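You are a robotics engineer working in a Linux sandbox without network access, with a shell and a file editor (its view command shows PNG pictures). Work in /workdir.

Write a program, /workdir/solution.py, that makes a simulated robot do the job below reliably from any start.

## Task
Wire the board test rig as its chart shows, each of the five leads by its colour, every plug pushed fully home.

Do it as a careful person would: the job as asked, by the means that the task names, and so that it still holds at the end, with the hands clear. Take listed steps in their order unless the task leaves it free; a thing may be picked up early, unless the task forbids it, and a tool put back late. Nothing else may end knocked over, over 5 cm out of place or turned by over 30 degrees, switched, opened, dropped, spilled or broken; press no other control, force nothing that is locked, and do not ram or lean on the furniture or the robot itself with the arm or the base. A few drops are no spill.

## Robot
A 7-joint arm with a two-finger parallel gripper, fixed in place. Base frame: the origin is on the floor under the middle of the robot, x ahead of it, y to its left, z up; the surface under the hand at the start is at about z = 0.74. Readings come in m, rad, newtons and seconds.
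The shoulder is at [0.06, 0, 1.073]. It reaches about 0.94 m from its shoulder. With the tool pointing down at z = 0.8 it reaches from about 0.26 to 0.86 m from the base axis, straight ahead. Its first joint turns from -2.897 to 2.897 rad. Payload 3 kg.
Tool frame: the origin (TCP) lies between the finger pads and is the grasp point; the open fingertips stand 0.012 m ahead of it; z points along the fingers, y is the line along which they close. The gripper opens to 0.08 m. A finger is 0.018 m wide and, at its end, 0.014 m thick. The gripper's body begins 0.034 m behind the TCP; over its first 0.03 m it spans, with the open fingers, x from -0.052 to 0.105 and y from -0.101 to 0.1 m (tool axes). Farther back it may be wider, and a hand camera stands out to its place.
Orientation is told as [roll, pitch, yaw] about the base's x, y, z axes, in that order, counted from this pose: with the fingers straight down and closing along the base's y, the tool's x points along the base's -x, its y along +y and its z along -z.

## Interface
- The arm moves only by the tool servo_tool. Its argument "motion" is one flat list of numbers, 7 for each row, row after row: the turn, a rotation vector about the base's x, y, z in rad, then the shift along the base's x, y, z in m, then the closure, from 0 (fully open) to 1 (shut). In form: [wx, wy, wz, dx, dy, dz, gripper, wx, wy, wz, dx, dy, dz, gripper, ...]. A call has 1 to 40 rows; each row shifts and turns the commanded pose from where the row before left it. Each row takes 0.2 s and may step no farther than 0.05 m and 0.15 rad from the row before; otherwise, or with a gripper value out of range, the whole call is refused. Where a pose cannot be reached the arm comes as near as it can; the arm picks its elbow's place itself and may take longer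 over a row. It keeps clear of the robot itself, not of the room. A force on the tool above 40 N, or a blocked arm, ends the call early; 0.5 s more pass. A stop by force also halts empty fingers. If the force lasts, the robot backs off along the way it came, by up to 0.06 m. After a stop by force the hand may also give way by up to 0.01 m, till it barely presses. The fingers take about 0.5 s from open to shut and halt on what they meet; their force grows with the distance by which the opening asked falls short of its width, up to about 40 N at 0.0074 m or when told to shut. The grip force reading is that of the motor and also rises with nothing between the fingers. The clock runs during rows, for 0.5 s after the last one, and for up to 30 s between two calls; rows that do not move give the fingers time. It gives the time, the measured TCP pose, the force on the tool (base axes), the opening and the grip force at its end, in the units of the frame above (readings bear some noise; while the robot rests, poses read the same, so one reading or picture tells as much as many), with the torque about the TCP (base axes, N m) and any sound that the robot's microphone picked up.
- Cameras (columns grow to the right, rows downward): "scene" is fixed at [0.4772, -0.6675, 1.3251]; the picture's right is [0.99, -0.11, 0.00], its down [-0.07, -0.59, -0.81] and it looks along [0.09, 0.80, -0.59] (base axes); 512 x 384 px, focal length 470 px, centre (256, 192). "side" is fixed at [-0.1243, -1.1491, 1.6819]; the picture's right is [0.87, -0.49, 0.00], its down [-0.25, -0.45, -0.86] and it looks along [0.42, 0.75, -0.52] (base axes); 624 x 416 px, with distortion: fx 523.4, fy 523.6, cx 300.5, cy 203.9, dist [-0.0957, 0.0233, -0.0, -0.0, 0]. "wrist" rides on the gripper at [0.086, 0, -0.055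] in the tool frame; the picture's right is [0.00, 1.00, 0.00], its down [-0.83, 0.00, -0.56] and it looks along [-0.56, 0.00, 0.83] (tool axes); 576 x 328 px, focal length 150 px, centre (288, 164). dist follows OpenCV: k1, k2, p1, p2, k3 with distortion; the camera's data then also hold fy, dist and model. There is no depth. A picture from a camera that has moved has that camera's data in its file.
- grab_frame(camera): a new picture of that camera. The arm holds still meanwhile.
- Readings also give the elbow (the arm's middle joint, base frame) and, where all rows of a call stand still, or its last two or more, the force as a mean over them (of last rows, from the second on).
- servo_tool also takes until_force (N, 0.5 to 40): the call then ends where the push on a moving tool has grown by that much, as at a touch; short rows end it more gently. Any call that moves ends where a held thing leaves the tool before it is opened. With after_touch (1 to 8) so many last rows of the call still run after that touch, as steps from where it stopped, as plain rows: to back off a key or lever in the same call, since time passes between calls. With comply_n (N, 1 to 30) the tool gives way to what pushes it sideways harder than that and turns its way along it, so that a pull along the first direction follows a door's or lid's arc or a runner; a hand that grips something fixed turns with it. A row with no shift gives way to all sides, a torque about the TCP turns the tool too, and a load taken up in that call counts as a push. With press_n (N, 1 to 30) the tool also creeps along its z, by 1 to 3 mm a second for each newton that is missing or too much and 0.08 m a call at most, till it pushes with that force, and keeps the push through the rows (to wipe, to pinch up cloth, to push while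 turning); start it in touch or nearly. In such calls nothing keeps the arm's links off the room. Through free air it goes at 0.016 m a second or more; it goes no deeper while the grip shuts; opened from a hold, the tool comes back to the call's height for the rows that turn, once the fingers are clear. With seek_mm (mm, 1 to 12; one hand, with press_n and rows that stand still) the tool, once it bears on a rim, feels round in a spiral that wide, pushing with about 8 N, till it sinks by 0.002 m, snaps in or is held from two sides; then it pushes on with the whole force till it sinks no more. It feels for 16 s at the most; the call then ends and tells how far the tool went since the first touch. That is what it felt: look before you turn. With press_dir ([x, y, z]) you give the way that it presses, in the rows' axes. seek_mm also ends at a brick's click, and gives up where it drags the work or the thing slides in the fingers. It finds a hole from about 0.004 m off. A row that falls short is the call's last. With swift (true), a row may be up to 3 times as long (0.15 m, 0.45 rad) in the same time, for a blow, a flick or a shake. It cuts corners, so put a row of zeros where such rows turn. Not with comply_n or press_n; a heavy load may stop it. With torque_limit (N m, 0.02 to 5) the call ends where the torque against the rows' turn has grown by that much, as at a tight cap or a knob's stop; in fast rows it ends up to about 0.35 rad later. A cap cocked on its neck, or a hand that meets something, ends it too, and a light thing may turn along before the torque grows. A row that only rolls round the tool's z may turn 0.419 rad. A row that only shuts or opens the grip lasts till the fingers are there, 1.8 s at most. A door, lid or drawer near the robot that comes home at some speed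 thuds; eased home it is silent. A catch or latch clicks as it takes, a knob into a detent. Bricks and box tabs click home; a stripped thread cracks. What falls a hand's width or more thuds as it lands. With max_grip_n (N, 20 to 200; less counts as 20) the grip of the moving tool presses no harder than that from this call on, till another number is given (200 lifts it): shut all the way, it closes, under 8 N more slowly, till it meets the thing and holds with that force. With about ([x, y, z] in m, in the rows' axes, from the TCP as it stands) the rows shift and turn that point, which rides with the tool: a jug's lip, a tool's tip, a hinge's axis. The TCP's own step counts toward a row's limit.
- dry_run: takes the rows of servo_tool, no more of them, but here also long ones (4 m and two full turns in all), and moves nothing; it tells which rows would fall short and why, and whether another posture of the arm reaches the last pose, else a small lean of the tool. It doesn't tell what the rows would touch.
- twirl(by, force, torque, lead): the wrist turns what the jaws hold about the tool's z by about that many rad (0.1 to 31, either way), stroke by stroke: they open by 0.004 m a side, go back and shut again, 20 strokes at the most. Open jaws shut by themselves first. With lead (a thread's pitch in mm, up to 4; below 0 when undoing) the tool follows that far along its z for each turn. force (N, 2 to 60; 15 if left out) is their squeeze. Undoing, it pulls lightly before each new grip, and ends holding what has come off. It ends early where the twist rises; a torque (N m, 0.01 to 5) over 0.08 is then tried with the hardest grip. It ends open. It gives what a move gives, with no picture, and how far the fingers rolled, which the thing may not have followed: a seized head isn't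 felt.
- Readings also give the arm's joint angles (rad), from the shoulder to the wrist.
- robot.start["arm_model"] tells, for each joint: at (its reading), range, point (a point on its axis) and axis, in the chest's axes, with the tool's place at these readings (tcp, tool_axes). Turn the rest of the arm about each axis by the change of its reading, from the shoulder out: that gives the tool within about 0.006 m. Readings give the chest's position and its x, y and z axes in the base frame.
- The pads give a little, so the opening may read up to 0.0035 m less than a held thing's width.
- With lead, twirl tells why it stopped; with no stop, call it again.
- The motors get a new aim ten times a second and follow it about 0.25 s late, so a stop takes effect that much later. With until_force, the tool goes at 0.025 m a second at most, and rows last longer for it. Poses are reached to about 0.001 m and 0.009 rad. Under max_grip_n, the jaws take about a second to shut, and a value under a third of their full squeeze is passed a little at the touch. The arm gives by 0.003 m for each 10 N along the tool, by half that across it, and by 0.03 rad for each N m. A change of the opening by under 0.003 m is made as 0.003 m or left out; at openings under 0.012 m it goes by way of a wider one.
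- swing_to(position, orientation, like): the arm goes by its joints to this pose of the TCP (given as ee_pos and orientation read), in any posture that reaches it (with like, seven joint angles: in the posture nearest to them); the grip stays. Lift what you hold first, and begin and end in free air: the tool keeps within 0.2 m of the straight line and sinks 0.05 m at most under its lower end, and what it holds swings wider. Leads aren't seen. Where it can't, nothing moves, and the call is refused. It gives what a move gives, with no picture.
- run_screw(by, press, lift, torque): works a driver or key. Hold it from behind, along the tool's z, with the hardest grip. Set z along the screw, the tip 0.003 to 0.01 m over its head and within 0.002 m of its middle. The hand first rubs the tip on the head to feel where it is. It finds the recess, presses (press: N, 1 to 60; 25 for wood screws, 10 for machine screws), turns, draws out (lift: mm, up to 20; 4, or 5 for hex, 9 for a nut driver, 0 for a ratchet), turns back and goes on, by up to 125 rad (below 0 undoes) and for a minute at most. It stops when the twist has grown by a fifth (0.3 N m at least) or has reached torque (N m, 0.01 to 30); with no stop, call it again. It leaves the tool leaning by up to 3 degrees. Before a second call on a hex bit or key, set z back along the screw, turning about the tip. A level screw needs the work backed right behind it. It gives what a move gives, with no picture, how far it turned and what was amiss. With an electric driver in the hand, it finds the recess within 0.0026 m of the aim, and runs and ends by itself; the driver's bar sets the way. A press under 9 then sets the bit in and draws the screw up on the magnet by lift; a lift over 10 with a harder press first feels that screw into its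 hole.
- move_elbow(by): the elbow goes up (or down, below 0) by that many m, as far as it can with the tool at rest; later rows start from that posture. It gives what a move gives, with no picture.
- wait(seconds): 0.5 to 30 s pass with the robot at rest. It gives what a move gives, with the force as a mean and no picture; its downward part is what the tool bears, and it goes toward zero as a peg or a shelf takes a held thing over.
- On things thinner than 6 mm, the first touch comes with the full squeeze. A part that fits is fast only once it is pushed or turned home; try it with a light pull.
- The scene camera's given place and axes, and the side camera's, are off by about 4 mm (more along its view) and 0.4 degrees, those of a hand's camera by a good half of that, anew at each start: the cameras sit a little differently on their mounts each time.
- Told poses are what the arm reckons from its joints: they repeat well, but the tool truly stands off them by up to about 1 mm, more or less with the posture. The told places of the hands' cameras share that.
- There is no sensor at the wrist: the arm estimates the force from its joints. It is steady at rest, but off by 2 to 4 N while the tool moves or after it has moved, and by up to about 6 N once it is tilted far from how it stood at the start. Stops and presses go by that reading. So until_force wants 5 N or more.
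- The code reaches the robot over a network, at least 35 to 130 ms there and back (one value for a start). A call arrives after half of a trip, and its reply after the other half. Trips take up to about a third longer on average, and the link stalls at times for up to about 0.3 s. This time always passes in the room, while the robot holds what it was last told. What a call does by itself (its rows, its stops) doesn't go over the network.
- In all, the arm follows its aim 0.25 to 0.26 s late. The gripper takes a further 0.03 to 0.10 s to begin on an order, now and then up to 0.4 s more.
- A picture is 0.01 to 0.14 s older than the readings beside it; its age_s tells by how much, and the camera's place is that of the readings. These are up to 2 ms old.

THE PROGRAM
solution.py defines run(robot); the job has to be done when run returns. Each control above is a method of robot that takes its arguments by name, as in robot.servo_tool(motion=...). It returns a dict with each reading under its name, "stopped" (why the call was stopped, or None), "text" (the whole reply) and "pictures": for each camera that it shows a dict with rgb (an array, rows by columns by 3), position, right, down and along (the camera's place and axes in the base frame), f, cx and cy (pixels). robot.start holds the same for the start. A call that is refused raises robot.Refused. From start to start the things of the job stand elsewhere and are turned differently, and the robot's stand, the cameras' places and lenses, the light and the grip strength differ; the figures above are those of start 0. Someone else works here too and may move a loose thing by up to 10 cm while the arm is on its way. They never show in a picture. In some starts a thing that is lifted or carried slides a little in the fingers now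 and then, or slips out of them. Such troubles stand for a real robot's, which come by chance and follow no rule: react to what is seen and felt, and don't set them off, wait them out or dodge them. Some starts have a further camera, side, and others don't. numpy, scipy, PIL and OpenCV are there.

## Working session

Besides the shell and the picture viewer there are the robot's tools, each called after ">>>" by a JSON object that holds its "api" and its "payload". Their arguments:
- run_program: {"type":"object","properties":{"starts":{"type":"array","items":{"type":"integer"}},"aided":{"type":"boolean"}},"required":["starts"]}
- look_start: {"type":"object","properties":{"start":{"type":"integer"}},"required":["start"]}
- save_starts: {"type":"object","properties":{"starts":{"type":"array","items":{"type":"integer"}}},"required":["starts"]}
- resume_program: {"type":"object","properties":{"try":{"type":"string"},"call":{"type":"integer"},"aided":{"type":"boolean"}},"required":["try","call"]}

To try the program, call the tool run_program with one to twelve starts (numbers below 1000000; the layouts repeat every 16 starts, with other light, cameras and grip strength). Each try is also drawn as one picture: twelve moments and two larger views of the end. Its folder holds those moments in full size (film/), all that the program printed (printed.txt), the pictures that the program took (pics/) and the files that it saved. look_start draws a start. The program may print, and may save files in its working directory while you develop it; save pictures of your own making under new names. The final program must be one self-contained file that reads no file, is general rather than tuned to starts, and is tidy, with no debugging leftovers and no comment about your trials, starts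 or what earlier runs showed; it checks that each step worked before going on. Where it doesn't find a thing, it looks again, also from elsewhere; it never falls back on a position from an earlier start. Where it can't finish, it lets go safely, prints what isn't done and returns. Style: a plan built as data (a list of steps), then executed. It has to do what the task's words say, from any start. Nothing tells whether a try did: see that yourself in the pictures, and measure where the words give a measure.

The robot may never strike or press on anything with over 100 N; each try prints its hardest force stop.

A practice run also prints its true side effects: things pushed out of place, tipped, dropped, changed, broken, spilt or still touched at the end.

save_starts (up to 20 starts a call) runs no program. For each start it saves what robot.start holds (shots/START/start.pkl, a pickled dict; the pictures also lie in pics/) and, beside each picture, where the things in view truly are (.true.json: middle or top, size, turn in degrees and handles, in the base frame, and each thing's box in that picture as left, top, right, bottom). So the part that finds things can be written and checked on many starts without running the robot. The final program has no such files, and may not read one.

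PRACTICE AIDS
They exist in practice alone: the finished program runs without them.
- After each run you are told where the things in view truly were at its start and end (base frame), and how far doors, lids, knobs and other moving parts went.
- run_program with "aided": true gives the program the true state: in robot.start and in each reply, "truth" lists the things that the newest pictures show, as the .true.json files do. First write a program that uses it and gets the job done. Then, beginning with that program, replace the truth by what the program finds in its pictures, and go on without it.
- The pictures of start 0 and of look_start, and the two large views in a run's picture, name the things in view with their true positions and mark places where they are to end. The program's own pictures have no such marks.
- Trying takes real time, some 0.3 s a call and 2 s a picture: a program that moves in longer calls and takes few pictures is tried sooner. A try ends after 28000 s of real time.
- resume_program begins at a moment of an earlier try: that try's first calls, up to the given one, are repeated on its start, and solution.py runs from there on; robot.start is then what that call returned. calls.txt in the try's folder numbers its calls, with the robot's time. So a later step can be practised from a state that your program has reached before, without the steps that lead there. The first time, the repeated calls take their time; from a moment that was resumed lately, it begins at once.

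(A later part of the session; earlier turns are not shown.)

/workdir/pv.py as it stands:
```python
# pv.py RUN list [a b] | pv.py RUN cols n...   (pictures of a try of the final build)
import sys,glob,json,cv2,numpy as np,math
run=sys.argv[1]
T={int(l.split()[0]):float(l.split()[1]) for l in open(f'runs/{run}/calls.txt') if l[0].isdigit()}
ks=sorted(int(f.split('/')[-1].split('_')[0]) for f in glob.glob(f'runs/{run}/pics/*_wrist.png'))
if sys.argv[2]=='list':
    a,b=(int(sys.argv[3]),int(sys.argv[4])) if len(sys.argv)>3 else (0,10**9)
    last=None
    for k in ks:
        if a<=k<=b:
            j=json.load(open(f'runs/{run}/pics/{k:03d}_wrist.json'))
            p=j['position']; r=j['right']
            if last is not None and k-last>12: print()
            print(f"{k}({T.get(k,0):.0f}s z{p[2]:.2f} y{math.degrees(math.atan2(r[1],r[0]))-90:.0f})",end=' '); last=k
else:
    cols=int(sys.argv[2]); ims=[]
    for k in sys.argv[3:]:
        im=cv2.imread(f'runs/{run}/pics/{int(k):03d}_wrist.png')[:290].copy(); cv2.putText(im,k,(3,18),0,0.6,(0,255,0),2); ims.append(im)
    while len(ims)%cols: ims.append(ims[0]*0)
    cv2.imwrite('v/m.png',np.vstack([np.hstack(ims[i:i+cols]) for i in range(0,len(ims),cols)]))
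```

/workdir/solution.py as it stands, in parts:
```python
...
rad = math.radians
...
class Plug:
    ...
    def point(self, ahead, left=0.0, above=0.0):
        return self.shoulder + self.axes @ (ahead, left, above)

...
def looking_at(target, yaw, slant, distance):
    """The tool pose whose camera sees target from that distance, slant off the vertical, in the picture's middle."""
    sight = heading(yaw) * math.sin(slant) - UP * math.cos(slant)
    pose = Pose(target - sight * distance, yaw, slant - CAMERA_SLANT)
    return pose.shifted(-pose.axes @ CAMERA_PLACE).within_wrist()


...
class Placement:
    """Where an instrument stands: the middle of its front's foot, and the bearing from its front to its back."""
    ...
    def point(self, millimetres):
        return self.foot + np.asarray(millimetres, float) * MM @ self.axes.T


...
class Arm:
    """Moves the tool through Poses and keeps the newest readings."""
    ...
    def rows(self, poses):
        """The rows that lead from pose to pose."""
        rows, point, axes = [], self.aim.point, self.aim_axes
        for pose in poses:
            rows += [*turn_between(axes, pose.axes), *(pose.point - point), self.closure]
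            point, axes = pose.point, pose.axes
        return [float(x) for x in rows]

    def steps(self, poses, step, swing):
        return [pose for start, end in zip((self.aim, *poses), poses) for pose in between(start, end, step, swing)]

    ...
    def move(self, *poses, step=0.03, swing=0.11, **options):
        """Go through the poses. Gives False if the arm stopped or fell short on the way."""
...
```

View /workdir/v/m.png

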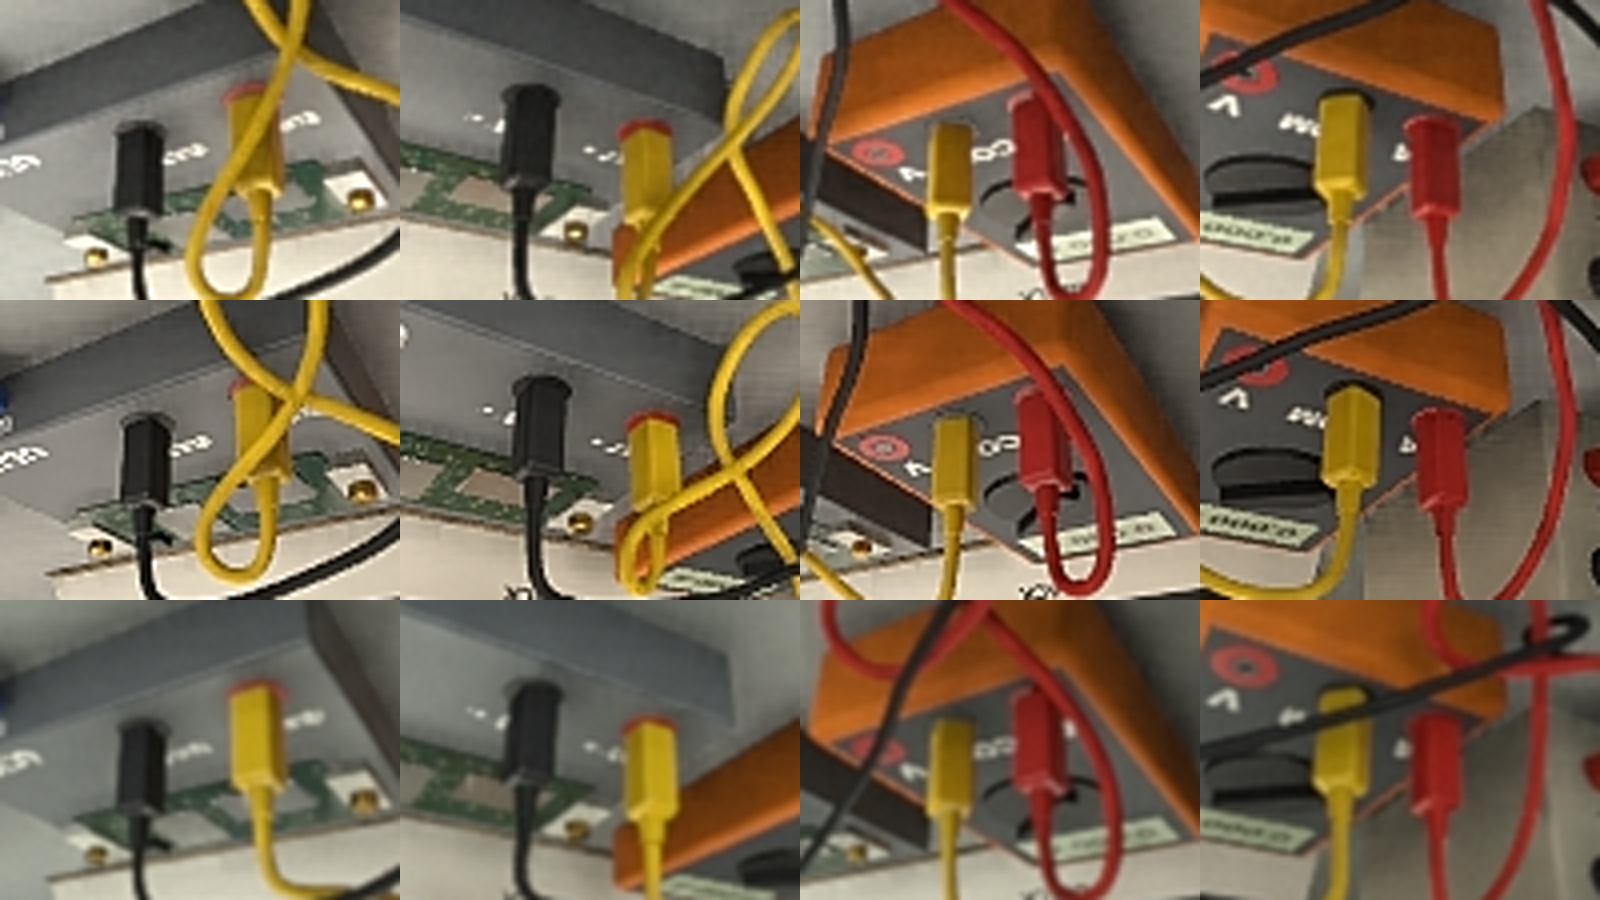

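```bash
cd /workdir && python3 pv.py 062_start219 list | head -14 | cut -c1-420; echo; awk '$4=="dry_run"' runs/062_start219/calls.txt | wc -l; echo; python3 pv.py 062_start222 list | cut -c1-130 | tail -42
```

```text
0(0s z1.06 y0) 4(6s z1.16 y20) 9(13s z1.04 y45) 13(19s z1.04 y45) 18(24s z0.85 y23) 22(28s z0.85 y67) 27(32s z0.89 y24) 31(38s z0.89 y67) 36(46s z0.93 y-165) 41(52s z0.85 y45) 45(58s z0.88 y23) 50(67s z0.88 y67) 55(70s z0.90 y-165) 60(73s z0.85 y46) 64(77s z0.84 y23) 69(83s z0.84 y67) 73(87s z0.84 y24) 78(92s z0.84 y67) 82(96s z0.84 y24) 87(99s z0.84 y67) 92(108s z1.00 y45) 96(112s z1.00 y45) 101(119s z1.00 y45) 105(
143(163s z1.00 y45) 148(163s z1.00 y45) 155(164s z0.95 y45) 
181(172s z0.88 y-270) 
804(246s z1.00 y45) 808(246s z1.00 y45) 815(253s z0.95 y45) 
841(255s z0.88 y90) 
1437(328s z1.00 y45) 1441(331s z1.00 y45) 1448(331s z0.96 y45) 
1474(333s z0.88 y90) 
2015(404s z1.00 y45) 2019(404s z1.00 y45) 2026(404s z0.95 y45) 
2052(407s z0.88 y90) 
2640(482s z1.00 y45) 2644(482s z1.00 y45) 2652(483s z0.95 y45) 
2677(485s z0.88 y90) 
3283(562s z1.00 y45) 3287(562s z1.00 y45) 3295(563s z0.95 y45) 
3320(564s z0.88 y90) 
3836(657s z1.00 y45) 3840(662s z1.00 y45) 3847(673s z0.95 y45) 

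3904

0(0s z1.11 y-0) 3(5s z1.16 y20) 8(10s z1.03 y45) 13(19s z1.04 y45) 18(23s z0.85 y23) 22(28s z0.85 y67) 27(32s z0.89 y23) 31(38s z0
151(186s z1.00 y45) 155(190s z1.00 y45) 159(195s z1.00 y45) 164(202s z1.00 y45) 169(204s z0.92 y-0) 173(210s z0.94 y45) 177(214s z
241(299s z1.00 y44) 245(302s z1.00 y44) 249(306s z1.00 y44) 253(309s z1.00 y44) 258(321s z0.92 y-0) 262(329s z0.94 y44) 266(333s z
296(366s z1.00 y45) 300(369s z1.00 y45) 304(373s z1.00 y45) 308(381s z1.00 y45) 313(385s z0.92 y-0) 317(390s z0.94 y45) 321(396s z
402(490s z1.00 y45) 406(494s z1.00 y45) 410(502s z1.00 y45) 414(510s z1.00 y45) 419(514s z0.92 y0) 423(518s z0.94 y45) 427(521s z0
455(554s z1.00 y45) 459(563s z1.00 y45) 464(568s z1.00 y45) 468(573s z1.00 y45) 472(577s z0.92 y0) 476(580s z0.94 y45) 480(587s z0
509(617s z1.00 y45) 513(627s z1.00 y45) 517(632s z1.00 y45) 521(636s z1.00 y45) 525(639s z0.92 y-0) 529(643s z0.94 y45) 533(652s z
561(691s z1.00 y45) 565(694s z1.00 y45) 570(698s z1.00 y44) 574(701s z1.00 y44) 578(706s z0.92 y-0) 582(709s z0.94 y45) 586(712s z
638(771s z0.87 y15) 642(775s z0.87 y75) 646(780s z1.00 y45) 650(784s z1.00 y45) 654(788s z1.00 y45) 658(792s z1.00 y45) 663(800s z
788(943s z1.00 y45) 792(946s z1.00 y45) 796(949s z1.00 y45) 800(954s z1.00 y45) 804(956s z0.92 y-0) 808(960s z0.95 y45) 812(964s z
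875(1035s z1.00 y45) 879(1041s z1.00 y45) 883(1045s z1.00 y45) 887(1050s z1.00 y45) 891(1062s z0.92 y-0) 895(1066s z0.94 y45) 899(
951(1128s z1.00 y45) 955(1134s z1.00 y45) 959(1138s z1.00 y45) 964(1142s z1.00 y45) 968(1146s z0.92 y-0) 972(1151s z0.95 y45) 976(
1031(1216s z1.00 y45) 1035(1220s z1.00 y45) 1039(1223s z1.00 y45) 1043(1230s z1.00 y45) 1047(1233s z0.92 y-0) 1051(1237s z0.94 y45
1101(1302s z1.00 y45) 1105(1312s z1.00 y45) 1109(1316s z1.00 y45) 1113(1320s z1.00 y45) 1117(1322s z0.92 y-0) 1121(1327s z0.94 y45
1148(1358s z1.00 y45) 1152(1362s z1.00 y45) 1156(1366s z1.00 y45) 1160(1371s z1.00 y45) 1164(1375s z0.92 y-0) 1168(1378s z0.94 y45
1219(1438s z1.00 y45) 1223(1442s z1.00 y45) 1227(1446s z1.00 y45) 1231(1450s z1.00 y45) 1235(1456s z0.92 y-0) 1239(1460s z0.94 y45
1295(1521s z0.91 y15) 1299(1532s z0.91 y75) 1303(1532s z0.91 y15) 1307(1536s z0.91 y75) 1311(1540s z0.91 y15) 1315(1546s z0.91 y75
1462(1774s z1.00 y45) 1466(1783s z1.00 y45) 1470(1787s z1.00 y45) 1474(1790s z1.00 y45) 1478(1797s z0.92 y-0) 1482(1802s z0.94 y45
1528(1858s z1.00 y45) 1532(1862s z1.00 y45) 1536(1868s z1.00 y45) 1540(1872s z1.00 y45) 1544(1876s z0.98 y-0) 1548(1886s z1.01 y45
1632(2038s z1.00 y45) 1636(2042s z1.00 y45) 1640(2046s z1.00 y45) 1644(2051s z1.00 y45) 1648(2058s z0.93 y0) 1652(2065s z0.95 y45)
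1789(2227s z1.00 y45) 1793(2231s z1.00 y45) 1797(2235s z1.00 y45) 1801(2241s z1.00 y45) 1806(2248s z0.92 y-0) 1810(2253s z0.95 y45
1839(2283s z1.00 y45) 1843(2294s z1.00 y45) 1847(2298s z1.00 y45) 1851(2302s z1.00 y45) 1855(2308s z0.92 y-0) 1859(2311s z0.95 y45
1981(2454s z1.00 y45) 1985(2463s z1.00 y45) 1989(2467s z1.00 y45) 1993(2471s z1.00 y45) 1997(2477s z0.92 y-0) 2001(2481s z0.95 y45
2109(2615s z1.00 y45) 2114(2619s z1.00 y45) 2118(2630s z1.00 y45) 2122(2634s z1.00 y45) 2126(2637s z0.92 y-0) 2130(2643s z0.95 y45
2173(2697s z1.00 y44) 2177(2701s z1.00 y44) 2181(2705s z1.00 y44) 2185(2710s z1.00 y44) 2189(2714s z0.92 y-0) 2193(2718s z0.95 y45
2440(3027s z1.00 y45) 2444(3031s z1.00 y45) 2448(3034s z1.00 y45) 2452(3038s z1.00 y45) 2456(3048s z0.92 y-0) 2461(3052s z0.95 y45
2514(3114s z1.00 y45) 2518(3122s z1.00 y45) 2522(3127s z1.00 y45) 2526(3134s z1.00 y45) 2530(3138s z0.92 y-0) 2534(3141s z0.95 y45
2600(3226s z1.00 y45) 2604(3229s z1.00 y45) 2608(3233s z1.00 y45) 2612(3236s z1.00 y45) 2616(3244s z0.93 y-0) 2620(3248s z0.95 y45
2675(3312s z1.00 y45) 2679(3316s z1.00 y45) 2683(3322s z1.00 y45) 2687(3326s z1.00 y45) 2691(3330s z0.99 y85) 2695(3333s z0.99 y85
2795(3462s z1.00 y45) 2799(3466s z1.00 y45) 2803(3471s z1.00 y45) 2807(3476s z1.00 y45) 2811(3480s z0.92 y-0) 2815(3486s z0.95 y45
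2917(3611s z1.00 y45) 2921(3615s z1.00 y45) 2925(3621s z1.00 y45) 2929(3625s z1.00 y45) 2933(3630s z0.92 y-0) 2937(3638s z0.95 y45
3035(3764s z1.00 y44) 3039(3767s z1.00 y44) 3043(3771s z1.00 y44) 3047(3776s z1.00 y44) 3051(3787s z0.92 y-1) 3055(3790s z0.94 y44
3130(3878s z1.00 y45) 3134(3883s z1.00 y45) 3138(3897s z1.00 y45) 3142(3937s z1.00 y45) 3146(3948s z0.99 y85) 3150(3956s z0.99 y85
3229(4051s z1.00 y45) 3233(4055s z1.00 y45) 3237(4058s z1.00 y45) 3241(4068s z1.00 y45) 3245(4072s z0.92 y-0) 3249(4076s z0.95 y45
3304(4143s z1.00 y45) 3308(4149s z1.00 y45) 3312(4153s z1.00 y45) 3316(4157s z1.00 y45) 3320(4163s z0.92 y-0) 3324(4167s z0.94 y44
3416(4300s z1.00 y45) 3420(4304s z1.00 y45) 3424(4309s z1.00 y45) 3428(4314s z1.00 y45) 3432(4318s z0.92 y-0) 3436(4320s z0.95 y45
3478(4363s z1.00 y45) 3482(4367s z1.00 y45) 3486(4371s z1.00 y45) 3490(4375s z1.00 y45) 3494(4385s z0.92 y-0) 3498(4388s z0.94 y45
3575(4491s z1.00 y45) 3579(4495s z1.00 y45) 3583(4500s z1.00 y45) 3587(4504s z1.00 y45) 3591(4508s z0.93 y0) 3595(4512s z1.01 y45)
3621(4542s z1.00 y45) 3625(4546s z1.00 y45) 3629(4570s z1.00 y45) 3633(4577s z1.00 y45) 3637(4580s z0.98 y-0) 3641(4583s z1.01 y45
3743(0s z0.91 y15) 3747(0s z0.91 y75) 3751(0s z0.91 y15) 3755(0s z0.91 y75) 3759(0s z0.91 y15) 3763(0s z0.91 y75) 3767(0s z0.86 y1
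```

```bash
cd /workdir && awk 'NR>=108 && NR<=200' runs/062_start219/calls.txt | awk '{printf "%s:%s:%s ", $1,$2,substr($4,1,5)} END{print ""}'; echo; awk 'NR>200 && NR<4000 && $4!="dry_run"' runs/062_start219/calls.txt | awk '{printf "%s:%s:%s ", $1,$2,substr($4,1,5)} END{print ""}' | cut -c1-3500; ls runs/062_start219/film; python3 pv.py 062_start219 list | sed -n '1p;14,17p' | cut -c400-900
```

```text
108:128.9:servo 109:129.6:servo 110:130.3:servo 111:132.2:servo 112:133.5:servo 113:134.2:servo 114:135.4:servo 115:135.4:dry_r 116:137.6:servo 117:137.7:dry_r 118:145.2:servo 119:146.5:swing 120:146.6:dry_r 121:150.9:servo 122:151.7:servo 123:151.7:grab_ 124:151.8:dry_r 125:154.3:servo 126:155.1:servo 127:155.1:grab_ 128:155.2:dry_r 129:155.3:dry_r 130:155.3:dry_r 131:155.4:dry_r 132:157.9:servo 133:158.7:servo 134:158.8:grab_ 135:158.8:dry_r 136:158.9:dry_r 137:159.0:dry_r 138:159.0:dry_r 139:159.1:dry_r 140:159.2:dry_r 141:162.8:dry_r 142:162.9:dry_r 143:162.9:dry_r 144:163.0:dry_r 145:163.1:dry_r 146:163.1:dry_r 147:163.2:dry_r 148:163.2:dry_r 149:163.3:dry_r 150:163.4:dry_r 151:163.4:dry_r 152:163.5:dry_r 153:163.6:dry_r 154:163.6:dry_r 155:163.7:dry_r 156:163.8:dry_r 157:167.1:servo 158:167.8:servo 159:167.9:grab_ 160:170.5:dry_r 161:170.5:dry_r 162:170.6:dry_r 163:170.7:dry_r 164:170.8:dry_r 165:170.8:dry_r 166:170.9:dry_r 167:171.0:dry_r 168:171.1:dry_r 169:171.2:dry_r 170:171.2:dry_r 171:171.3:dry_r 172:171.4:dry_r 173:171.4:dry_r 174:171.5:dry_r 175:171.6:dry_r 176:171.7:dry_r 177:171.8:dry_r 178:171.8:dry_r 179:171.9:dry_r 180:172.0:dry_r 181:172.1:dry_r 182:172.1:dry_r 183:172.2:dry_r 184:172.3:dry_r 185:172.4:dry_r 186:172.4:dry_r 187:172.5:dry_r 188:172.6:dry_r 189:172.7:dry_r 190:172.8:dry_r 191:172.8:dry_r 192:172.9:dry_r 193:173.0:dry_r 194:173.1:dry_r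 195:173.1:dry_r 196:173.2:dry_r 197:173.3:dry_r 198:173.4:dry_r 199:173.4:dry_r 200:173.5:dry_r 

766:219.8:servo 768:221.9:servo 770:227.4:servo 771:228.8:swing 773:233.2:servo 774:233.9:servo 775:234.0:grab_ 777:236.6:servo 778:237.4:servo 779:237.4:grab_ 784:240.2:servo 785:241.0:servo 786:241.0:grab_ 809:249.5:servo 810:250.2:servo 811:250.2:grab_ 1394:299.1:servo 1396:301.3:servo 1398:306.8:servo 1399:308.2:swing 1401:312.5:servo 1402:313.3:servo 1403:313.3:grab_ 1405:315.9:servo 1406:316.7:servo 1407:316.7:grab_ 1412:319.5:servo 1413:320.2:servo 1414:320.3:grab_ 1437:327.6:servo 1438:328.3:servo 1439:328.4:grab_ 1968:371.4:servo 1970:373.6:servo 1972:379.1:servo 1973:380.6:swing 1975:384.9:servo 1976:385.6:servo 1977:385.7:grab_ 1979:388.3:servo 1980:389.0:servo 1981:389.1:grab_ 1986:391.9:servo 1987:392.6:servo 1988:392.7:grab_ 2011:400.3:servo 2012:401.1:servo 2013:401.1:grab_ 2590:448.5:servo 2592:450.7:servo 2594:456.2:servo 2595:457.6:swing 2597:462.0:servo 2598:462.7:servo 2599:462.8:grab_ 2601:465.4:servo 2602:466.1:servo 2603:466.2:grab_ 2608:469.0:servo 2609:469.8:servo 2610:469.8:grab_ 2633:478.3:servo 2634:479.0:servo 2635:479.1:grab_ 3230:527.3:servo 3232:529.5:servo 3234:535.0:servo 3235:536.4:swing 3237:540.8:servo 3238:541.6:servo 3239:541.6:grab_ 3241:544.2:servo 3242:545.0:servo 3243:545.0:grab_ 3248:547.9:servo 3249:548.6:servo 3250:548.6:grab_ 3273:557.2:servo 3274:558.0:servo 3275:558.0:grab_ 3784:603.1:servo 3785:604.6:swing 3787:608.9:servo 3788:609.7:servo 3789:609.7:grab_ 3791:612.4:servo 3792:613.1:servo 3793:613.1:grab_ 3798:615.9:servo 3799:616.7:servo 3800:616.7:grab_ 3813:625.1:servo 3814:625.8:servo 3815:625.9:grab_ 3817:629.3:servo 3818:630.0:servo 3819:630.1:grab_ 3821:633.1:servo 3822:633.8:servo 3823:633.9:grab_ 3826:640.9:servo 3827:641.7:servo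 3828:642.8:servo 3829:643.5:servo 3830:644.3:servo 3831:645.0:servo 3832:647.7:servo 3833:648.4:servo 3834:649.5:servo 3836:657.1:servo 3837:658.2:servo 3838:659.6:servo 3839:660.9:servo 3840:662.2:servo 3842:669.2:servo 3843:670.0:servo 3844:670.0:grab_ 3846:672.6:servo 3847:673.4:servo 3848:673.4:grab_ 3850:676.0:servo 3851:676.8:servo 3852:676.8:grab_ 3854:679.5:servo 3855:680.2:servo 3856:680.2:grab_ 3858:689.0:servo 3859:689.7:servo 3860:689.7:grab_ 3862:692.8:servo 3863:693.5:servo 3864:693.6:grab_ 3866:696.6:servo 3867:697.4:servo 3868:697.4:grab_ 3870:702.0:servo 3871:702.7:servo 3872:702.7:grab_ 3874:705.8:servo 3875:706.5:servo 3876:706.5:grab_ 3878:710.4:servo 3879:711.1:servo 3880:711.1:grab_ 3882:714.0:servo 3883:714.7:servo 3884:714.8:grab_ 3886:718.2:servo 3887:718.9:servo 3888:719.0:grab_ 3890:721.8:servo 3891:722.5:servo 3892:722.6:grab_ 3894:726.4:servo 3895:727.1:servo 3896:727.2:grab_ 3898:730.2:servo 3899:730.9:servo 3900:731.0:grab_ 3902:740.5:servo 3903:741.2:servo 3904:741.3:grab_ 3906:744.3:servo 3907:745.0:servo 3908:745.0:grab_ 3910:748.1:servo 3911:748.8:servo 3912:748.9:grab_ 3915:755.9:servo 3916:756.7:servo 3917:757.8:servo 3918:758.5:servo 3919:759.3:servo 3920:760.0:servo 3921:760.8:servo 3922:763.2:servo 3923:763.9:servo 3924:764.7:servo 3925:765.4:servo 3926:766.5:servo 3928:773.8:servo 3929:775.0:servo 3930:776.3:servo 3931:777.6:servo 3932:779.0:servo 3934:785.8:servo 3935:786.5:servo 3936:786.6:grab_ 3938:789.2:servo 3939:790.0:servo 3940:790.0:grab_ 3942:792.6:servo 3943:793.4:servo 3944:793.4:grab_ 3946:796.0:servo 3947:796.8:servo 3948:796.8:grab_ 3950:804.4:servo 3951:805.2:servo 3952:805.3:grab_ 3954:808.3:servo 3955:809.0:servo 3956:809.1:grab_ 3958:812.1:servo 3959:812.8:servo 3960:812.9:grab_ 3962:817.6:ser
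00_0s.png
01_58s.png
02_115s.png
03_222s.png
04_340s.png
05_520s.png
06_714s.png
07_884s.png
08_1104s.png
09_1513s.png
10_1866s.png
11_2236s.png
(119s z1.00 y45) 105(122s z1.00 y45) 110(130s z0.92 y0) 115(135s z0.97 y45) 119(146s z0.92 y-270) 
```

View /workdir/runs/062_start219/film.png

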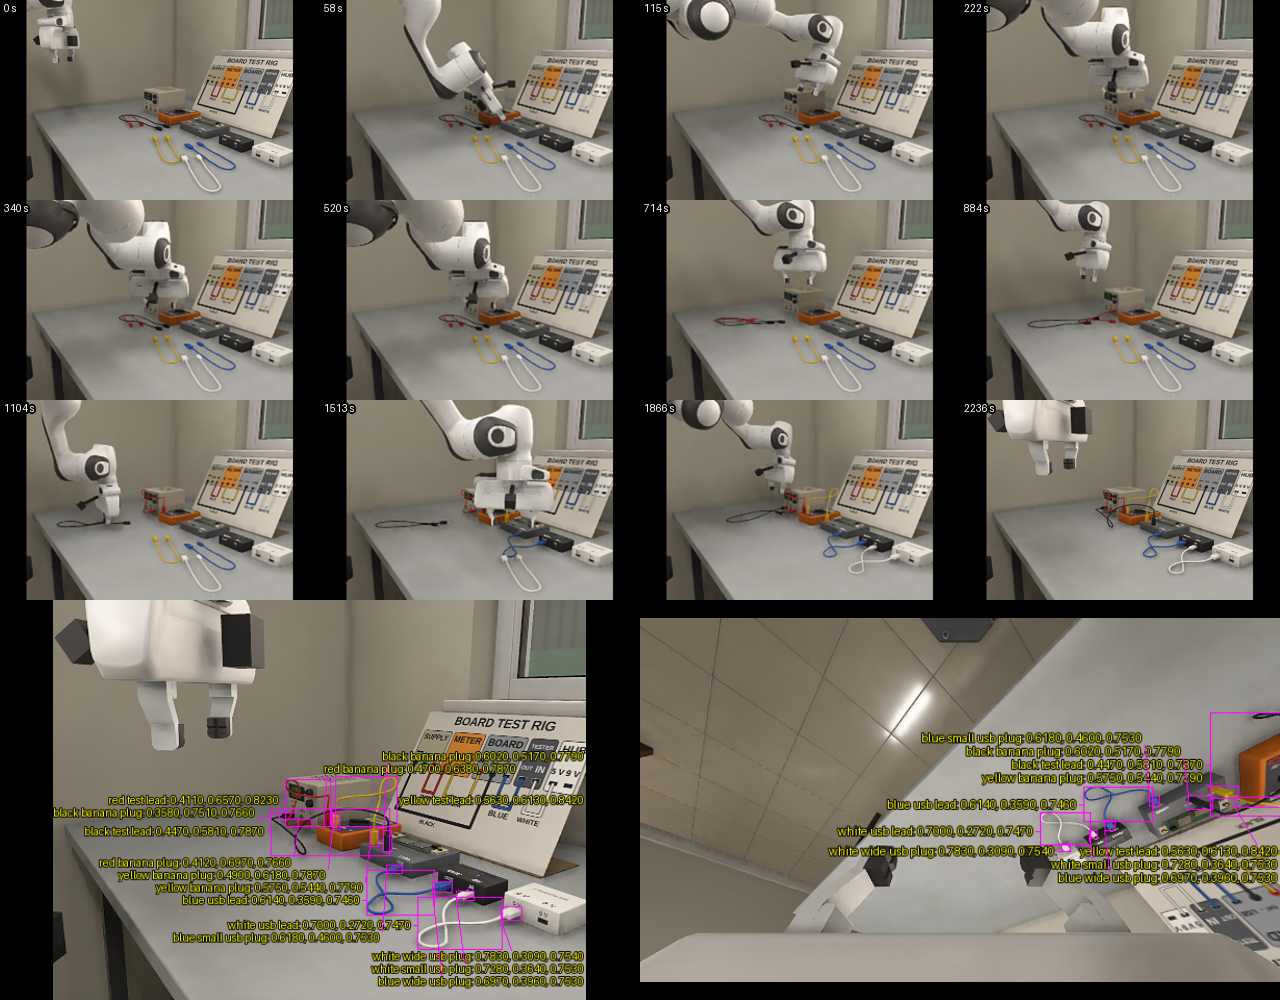

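```bash
cd /workdir && cp solution_060.py solution.py && cat >> solution.py <<'E'


def run(robot):
    arm = Arm(robot)
    def show(tag):
        print(tag, np.round(arm.point, 3), round(math.degrees(arm.aim.yaw)), np.round(arm.joints, 2), flush=True)
    show("start")
    print(robot.start["text"][:600])
    row = Placement(np.array([0.478, 0.605, 0.74]), rad(45))
    for left in (-390, -230, -70, 90):
        pose = looking_at(row.point((-80, left, 0)), row.yaw, rad(22), 0.28)
        print(robot.dry_run(motion=arm.rows(arm.steps([pose], 0.4, 1.2)))["text"][:400])
        arm.move(pose)
        show(left)
E
cat runs/062_start219/pics/000_wrist.json | head -c 600
```

```text
{"position": [0.0393, 0.4809, 1.058], "right": [-0.0, 1.0, -0.0007], "down": [0.8274, 0.0004, 0.5617], "along": [0.5617, -0.0006, -0.8274], "f": 150.2, "cx": 288.0, "cy": 164.0, "age_s": 0.081}
```

>>> {"api": "resume_program", "payload": {"try": "062_start219", "call": 119}}

```text
start 219: the program ran to its end; ended at 155 s after 8 calls; force stops 0; side effects: none; picture: runs/063_start219/film.png
truly, at the start (base frame, m): red test lead middle [0.327, 0.63, 0.743]; red banana plug middle [0.36, 0.535, 0.746], turned -149.0 degrees; red banana plug middle [0.395, 0.557, 0.746], turned -149.0 degrees; yellow test lead middle [0.538, 0.321, 0.743]; yellow banana plug middle [0.482, 0.41, 0.746], turned 21.0 degrees; yellow banana plug middle [0.521, 0.425, 0.746], turned 21.0 degrees; black test lead middle [0.365, 0.615, 0.745]; black banana plug middle [0.476, 0.515, 0.746], turned -123.0 degrees; black banana plug middle [0.499, 0.55, 0.746], turned -123.0 degrees; white usb lead middle [0.646, 0.198, 0.742]; white wide usb plug middle [0.593, 0.279, 0.744], turned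 20.0 degrees; white small usb plug middle [0.633, 0.294, 0.744], turned 20.0 degrees; blue usb lead middle [0.676, 0.302, 0.742]; blue wide usb plug middle [0.599, 0.369, 0.744], turned 37.0 degrees; blue small usb plug middle [0.633, 0.394, 0.744], turned 37.0 degrees
truly, at the end (base frame, m): red test lead middle [0.327, 0.628, 0.743]; red banana plug middle [0.36, 0.535, 0.746], turned -149.0 degrees; red banana plug middle [0.396, 0.554, 0.746], turned -148.0 degrees; yellow test lead middle [0.538, 0.321, 0.743]; yellow banana plug middle [0.482, 0.41, 0.746], turned 21.0 degrees; yellow banana plug middle [0.521, 0.425, 0.746], turned 21.0 degrees; black test lead middle [0.365, 0.615, 0.745]; black banana plug middle [0.476, 0.515, 0.746], turned -122.0 degrees; black banana plug middle [0.499, 0.55, 0.746], turned -123.0 degrees; white usb lead middle [0.646, 0.198, 0.742]; white wide usb plug middle [0.593, 0.279, 0.744], turned 20.0 degrees; white small usb plug middle [0.633, 0.294, 0.744], turned 20.0 degrees; blue usb lead middle [0.676, 0.302, 0.742]; blue wide usb plug middle [0.599, 0.369, 0.744], turned 37.0 degrees; blue small usb plug middle [0.633, 0.394, 0.744], turned 37.0 degrees
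start [0.48 0.   1.02] 0 [ 1.03 -0.58 -0.99  2.52 -0.57  1.04  0.44]
clock: 146.5
ee_pos: [0.4803, 0.0005, 1.0201]
orientation: [-0.001, -0.002, -0.003]
force: [-0.2, 1.2, 0.0]
moment: [-0.29, -0.16, 0.12]
opening: 0.0216
grip_force: 0.0
joint angles: [1.035, -0.583, -0.993, 2.525, -0.567, 1.038, 0.442]
elbow: [0.0501, -0.1519, 1.362]
chest position: [0.0002, 0.0, 1.0731]
chest axes: [[1.0, 0.0, 0.0], [0.0, 1.0, 0.0], [0.0, 0.0, 1.0]]
every row is in reach
-390 [0.674 0.249 0.928] 45 [ 2.82 -0.92 -2.12  1.48 -0.8   1.43  0.03]
every row is in reach
-230 [0.56  0.363 0.928] 45 [ 2.86 -0.94 -1.94  1.68 -0.85  1.41  0.35]
would fall short: row 1 (row 1: joint 1 at its end (1 is at the shoulder); short by 0.093 m and 0.0 rad; another posture of the arm reaches the last pose)
-70 [0.513 0.41  0.927] 45 [ 2.86 -1.39 -1.56  1.67 -1.26  1.74  0.61]
would fall short: row 1 (row 1: joint 1 at its end (1 is at the shoulder); short by 0.252 m and 0.0 rad; another posture of the arm reaches the last pose)
90 [0.512 0.41  0.927] 45 [ 2.86 -1.38 -1.56  1.67 -1.26  1.74  0.61]
```

>>> {"api": "save_starts", "payload": {"starts": [219]}}

```text
shots/219: start.pkl, pics/000_scene.true.json, pics/000_wrist.true.json, pics/000_side.true.json
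```

```bash
cd /workdir && cp solution_060.py solution.py && python3 - <<'E'
import pickle,glob,numpy as np
for f in sorted(glob.glob('shots/*/start.pkl'),key=lambda f:int(f.split('/')[1])):
    s=pickle.load(open(f,'rb')); n=int(f.split('/')[1])
    print(n,n%16,np.round(s['ee_pos'],2),np.round(s['orientation'],2),np.round(s['joint angles'],2),np.round(s['chest position'],3)[2])
E
python3 - <<'E'
import json,glob
for f in sorted(glob.glob('/workdir/runs/06[012]_start*/pics/000_wrist.json')):
    print(f.split('/')[3], json.load(open(f))['position'])
E
grep -n "first_joints\|first posture\|posture" src/*.py
```

```text
0 0 [0.56 0.02 0.99] [0. 0. 0.] [ 0.02 -0.05  0.02  2.34  0.    0.85  0.04] 1.073
1 1 [0.41 0.09 1.02] [0. 0. 0.] [ 0.25 -0.52  0.    2.73  0.    0.93  0.25] 1.073
2 2 [0.32 0.46 1.08] [0. 0. 0.] [ 1.03 -0.06  0.03  2.12  0.    1.09  1.06] 1.073
3 3 [0.43 0.22 1.03] [0. 0. 0.] [ 0.51 -0.3   0.02  2.5   0.01  0.93  0.52] 1.073
4 4 [0.14 0.51 1.08] [0. 0. 0.] [ 1.38 -0.09  0.02  2.15  0.    1.08  1.4 ] 1.073
5 5 [ 0.43 -0.01  1.09] [0. 0. 0.] [-0.02 -0.55 -0.02  2.57 -0.01  1.13 -0.03] 1.073
6 6 [0.2  0.44 1.09] [0. 0. 0.] [ 1.27 -0.27  0.    2.33  0.    1.08  1.27] 1.073
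7 7 [ 0.47 -0.11  0.99] [0. 0. 0.] [ 0.11 -0.26 -0.38  2.57 -0.13  0.82 -0.17] 1.073
8 8 [ 0.34 -0.18  1.06] [0. 0. 0.] [-0.48 -0.68 -0.08  2.74 -0.05  1.08 -0.51] 1.073
9 9 [ 0.33 -0.29  1.  ] [-0. -0.  0.] [-0.82 -0.36 -0.02  2.66 -0.01  0.84 -0.83] 1.073
10 10 [0.37 0.12 1.09] [ 0. -0.  0.] [ 0.64 -0.74 -0.24  2.67 -0.17  1.2   0.52] 1.073
11 11 [ 0.55 -0.01  0.99] [0. 0. 0.] [ 0.21 -0.07 -0.24  2.38 -0.02  0.83 -0.01] 1.073
12 12 [0.44 0.09 1.08] [ 0.  0. -0.] [ 0.21 -0.48  0.02  2.54  0.01  1.09  0.22] 1.073
13 13 [0.48 0.08 1.01] [0. 0. 0.] [ 0.19 -0.28  0.01  2.55  0.    0.88  0.2 ] 1.073
14 14 [ 0.51 -0.05  1.03] [0. 0. 0.] [-0.07 -0.24 -0.03  2.44 -0.01  0.94 -0.09] 1.073
15 15 [0.51 0.02 1.02] [0. 0. 0.] [ 0.04 -0.23  0.02  2.47  0.    0.91  0.05] 1.073
219 11 [0.12 0.48 1.  ] [ 0.  0. -0.] [ 1.37 -0.1   0.07  2.37  0.01  0.87  1.43] 1.073
060_start206 [0.2356, 0.4092, 1.15]
060_start207 [0.304, -0.289, 1.1291]
060_start208 [0.3751, -0.1514, 1.1337]
060_start209 [0.3786, 0.2082, 1.1401]
060_start210 [0.2717, 0.4308, 1.0927]
060_start211 [0.2949, -0.2377, 1.0594]
061_start212 [0.3951, -0.0193, 1.1481]
061_start213 [0.2613, 0.4393, 1.1011]
061_start214 [0.3813, 0.1312, 1.0644]
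061_start215 [0.3222, -0.2627, 1.061]
061_start216 [0.1851, -0.4154, 1.1241]
061_start217 [0.2737, -0.3186, 1.1472]
062_start218 [0.0174, 0.382, 1.1482]
062_start219 [0.0393, 0.4809, 1.058]
062_start220 [0.3749, -0.1522, 1.0767]
062_start221 [0.3338, 0.3708, 1.0589]
062_start222 [0.0111, 0.3817, 1.1112]
062_start223 [0.3087, 0.1131, 1.1219]
062_start224 [0.419, 0.1807, 1.0686]
062_start225 [0.3485, 0.0267, 1.1025]
src/d_arm.py:20:        self.first_joints = [float(angle) for angle in robot.start["joint angles"]]
src/d_arm.py:132:        """Go by the joints to this pose, in the posture nearest to the first. Gives whether the arm got there."""
src/d_arm.py:136:                                          like=self.first_joints))
src/h_job.py:505:        """Lay whatever is held back near its place, and take the open hand up and back to its first posture."""
src/h_job.py:582:        """Take the hand up and away from the rig, into the posture in which the arm began.
```

```bash
cd /workdir && python3 - <<'E'
import cv2,numpy as np
ks=[1466,1532,1636,1793,1843,1985,2114,2177,2444,2518,2604,2679,2799,2921,3039,3134,3233,3308,3420,3482,3579,3625]
import json
ims=[]
for k in ks:
    # pick the overview picture nearest to the meter
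    best=None
    for j in range(k-6,k+12):
        try: d=json.load(open(f'runs/062_start222/pics/{j:03d}_wrist.json'))
        except: continue
        if abs(d['position'][2]-1.0)<0.01:
            if best is None or d['position'][1]>best[0]: best=(d['position'][1],j)
    im=cv2.imread(f'runs/062_start222/pics/{best[1]:03d}_wrist.png')[:270,60:480].copy(); cv2.putText(im,str(best[1]),(3,18),0,0.6,(0,160,0),2); ims.append(im)
while len(ims)%4: ims.append(ims[0]*0)
cv2.imwrite('v/m.png',np.vstack([np.hstack(ims[i:i+4]) for i in range(0,len(ims),4)]))
E
grep -c swing runs/062_start222/calls.txt; grep swing runs/062_start222/calls.txt | tr '\n' ';'
```

```text
4
1563 1960.6 s swing_to;2225 2761.1 s swing_to;2762 3424.9 s swing_to;3709 4664.6 s swing_to;
```

View /workdir/v/m.png

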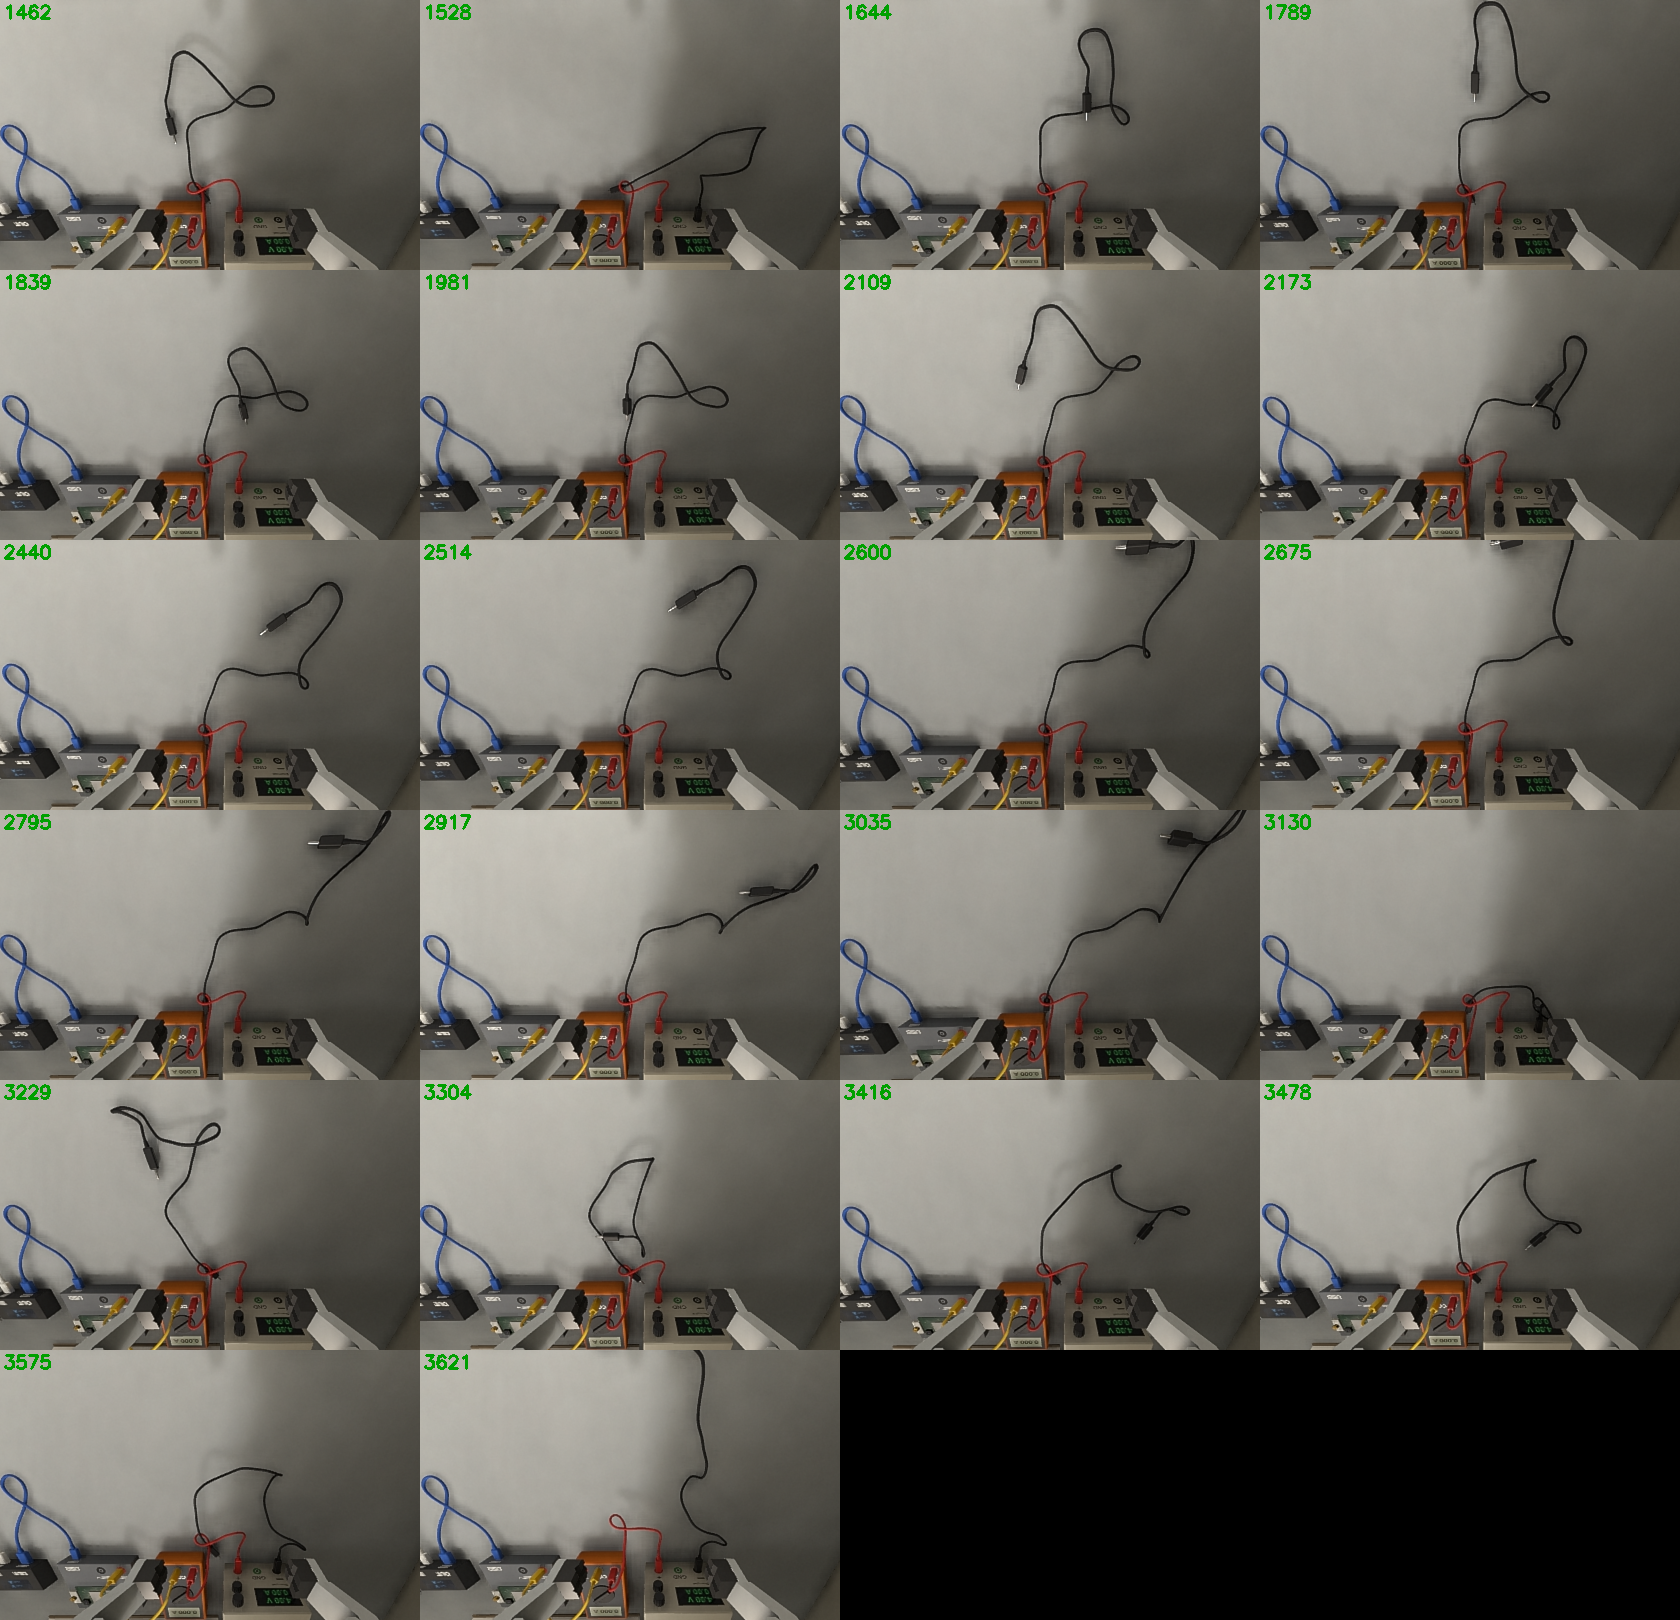

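```bash
cd /workdir && python3 pv.py 062_start222 list | sed -n '2,9p;17,18p' | sed 's/([^)]*)//g'; python3 - <<'E'
import cv2,numpy as np,json
ks=[155,245,300,406,459,513,565,650,792,1223]
ims=[]
for k in ks:
    best=None
    for j in range(k-6,k+12):
        try: d=json.load(open(f'runs/062_start222/pics/{j:03d}_wrist.json'))
        except: continue
        if abs(d['position'][2]-1.0)<0.01:
            if best is None or d['position'][1]>best[0]: best=(d['position'][1],j)
    im=cv2.imread(f'runs/062_start222/pics/{best[1]:03d}_wrist.png')[:270,60:480].copy(); cv2.putText(im,str(best[1]),(3,18),0,0.6,(0,160,0),2); ims.append(im)
while len(ims)%4: ims.append(ims[0]*0)
cv2.imwrite('v/m.png',np.vstack([np.hstack(ims[i:i+4]) for i in range(0,len(ims),4)]))
E
```

```text
151 155 159 164 169 173 177 182 186 190 197 
241 245 249 253 258 262 266 272 
296 300 304 308 313 317 321 325 329 334 338 342 346 351 357 
402 406 410 414 419 423 427 432 
455 459 464 468 472 476 480 485 
509 513 517 521 525 529 533 539 
561 565 570 574 578 582 586 592 
638 642 646 650 654 658 663 670 674 678 682 686 690 694 698 703 707 711 715 719 723 727 731 735 742 
1295 1299 1303 1307 1311 1315 1320 1324 1328 1332 1336 1340 1344 1348 1352 1356 1360 1367 1371 1375 1379 1383 1387 1392 1396 1400 1404 1408 1412 1416 1420 1427 1431 1435 1439 1443 
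1462 1466 1470 1474 1478 1482 1486 1492 
```

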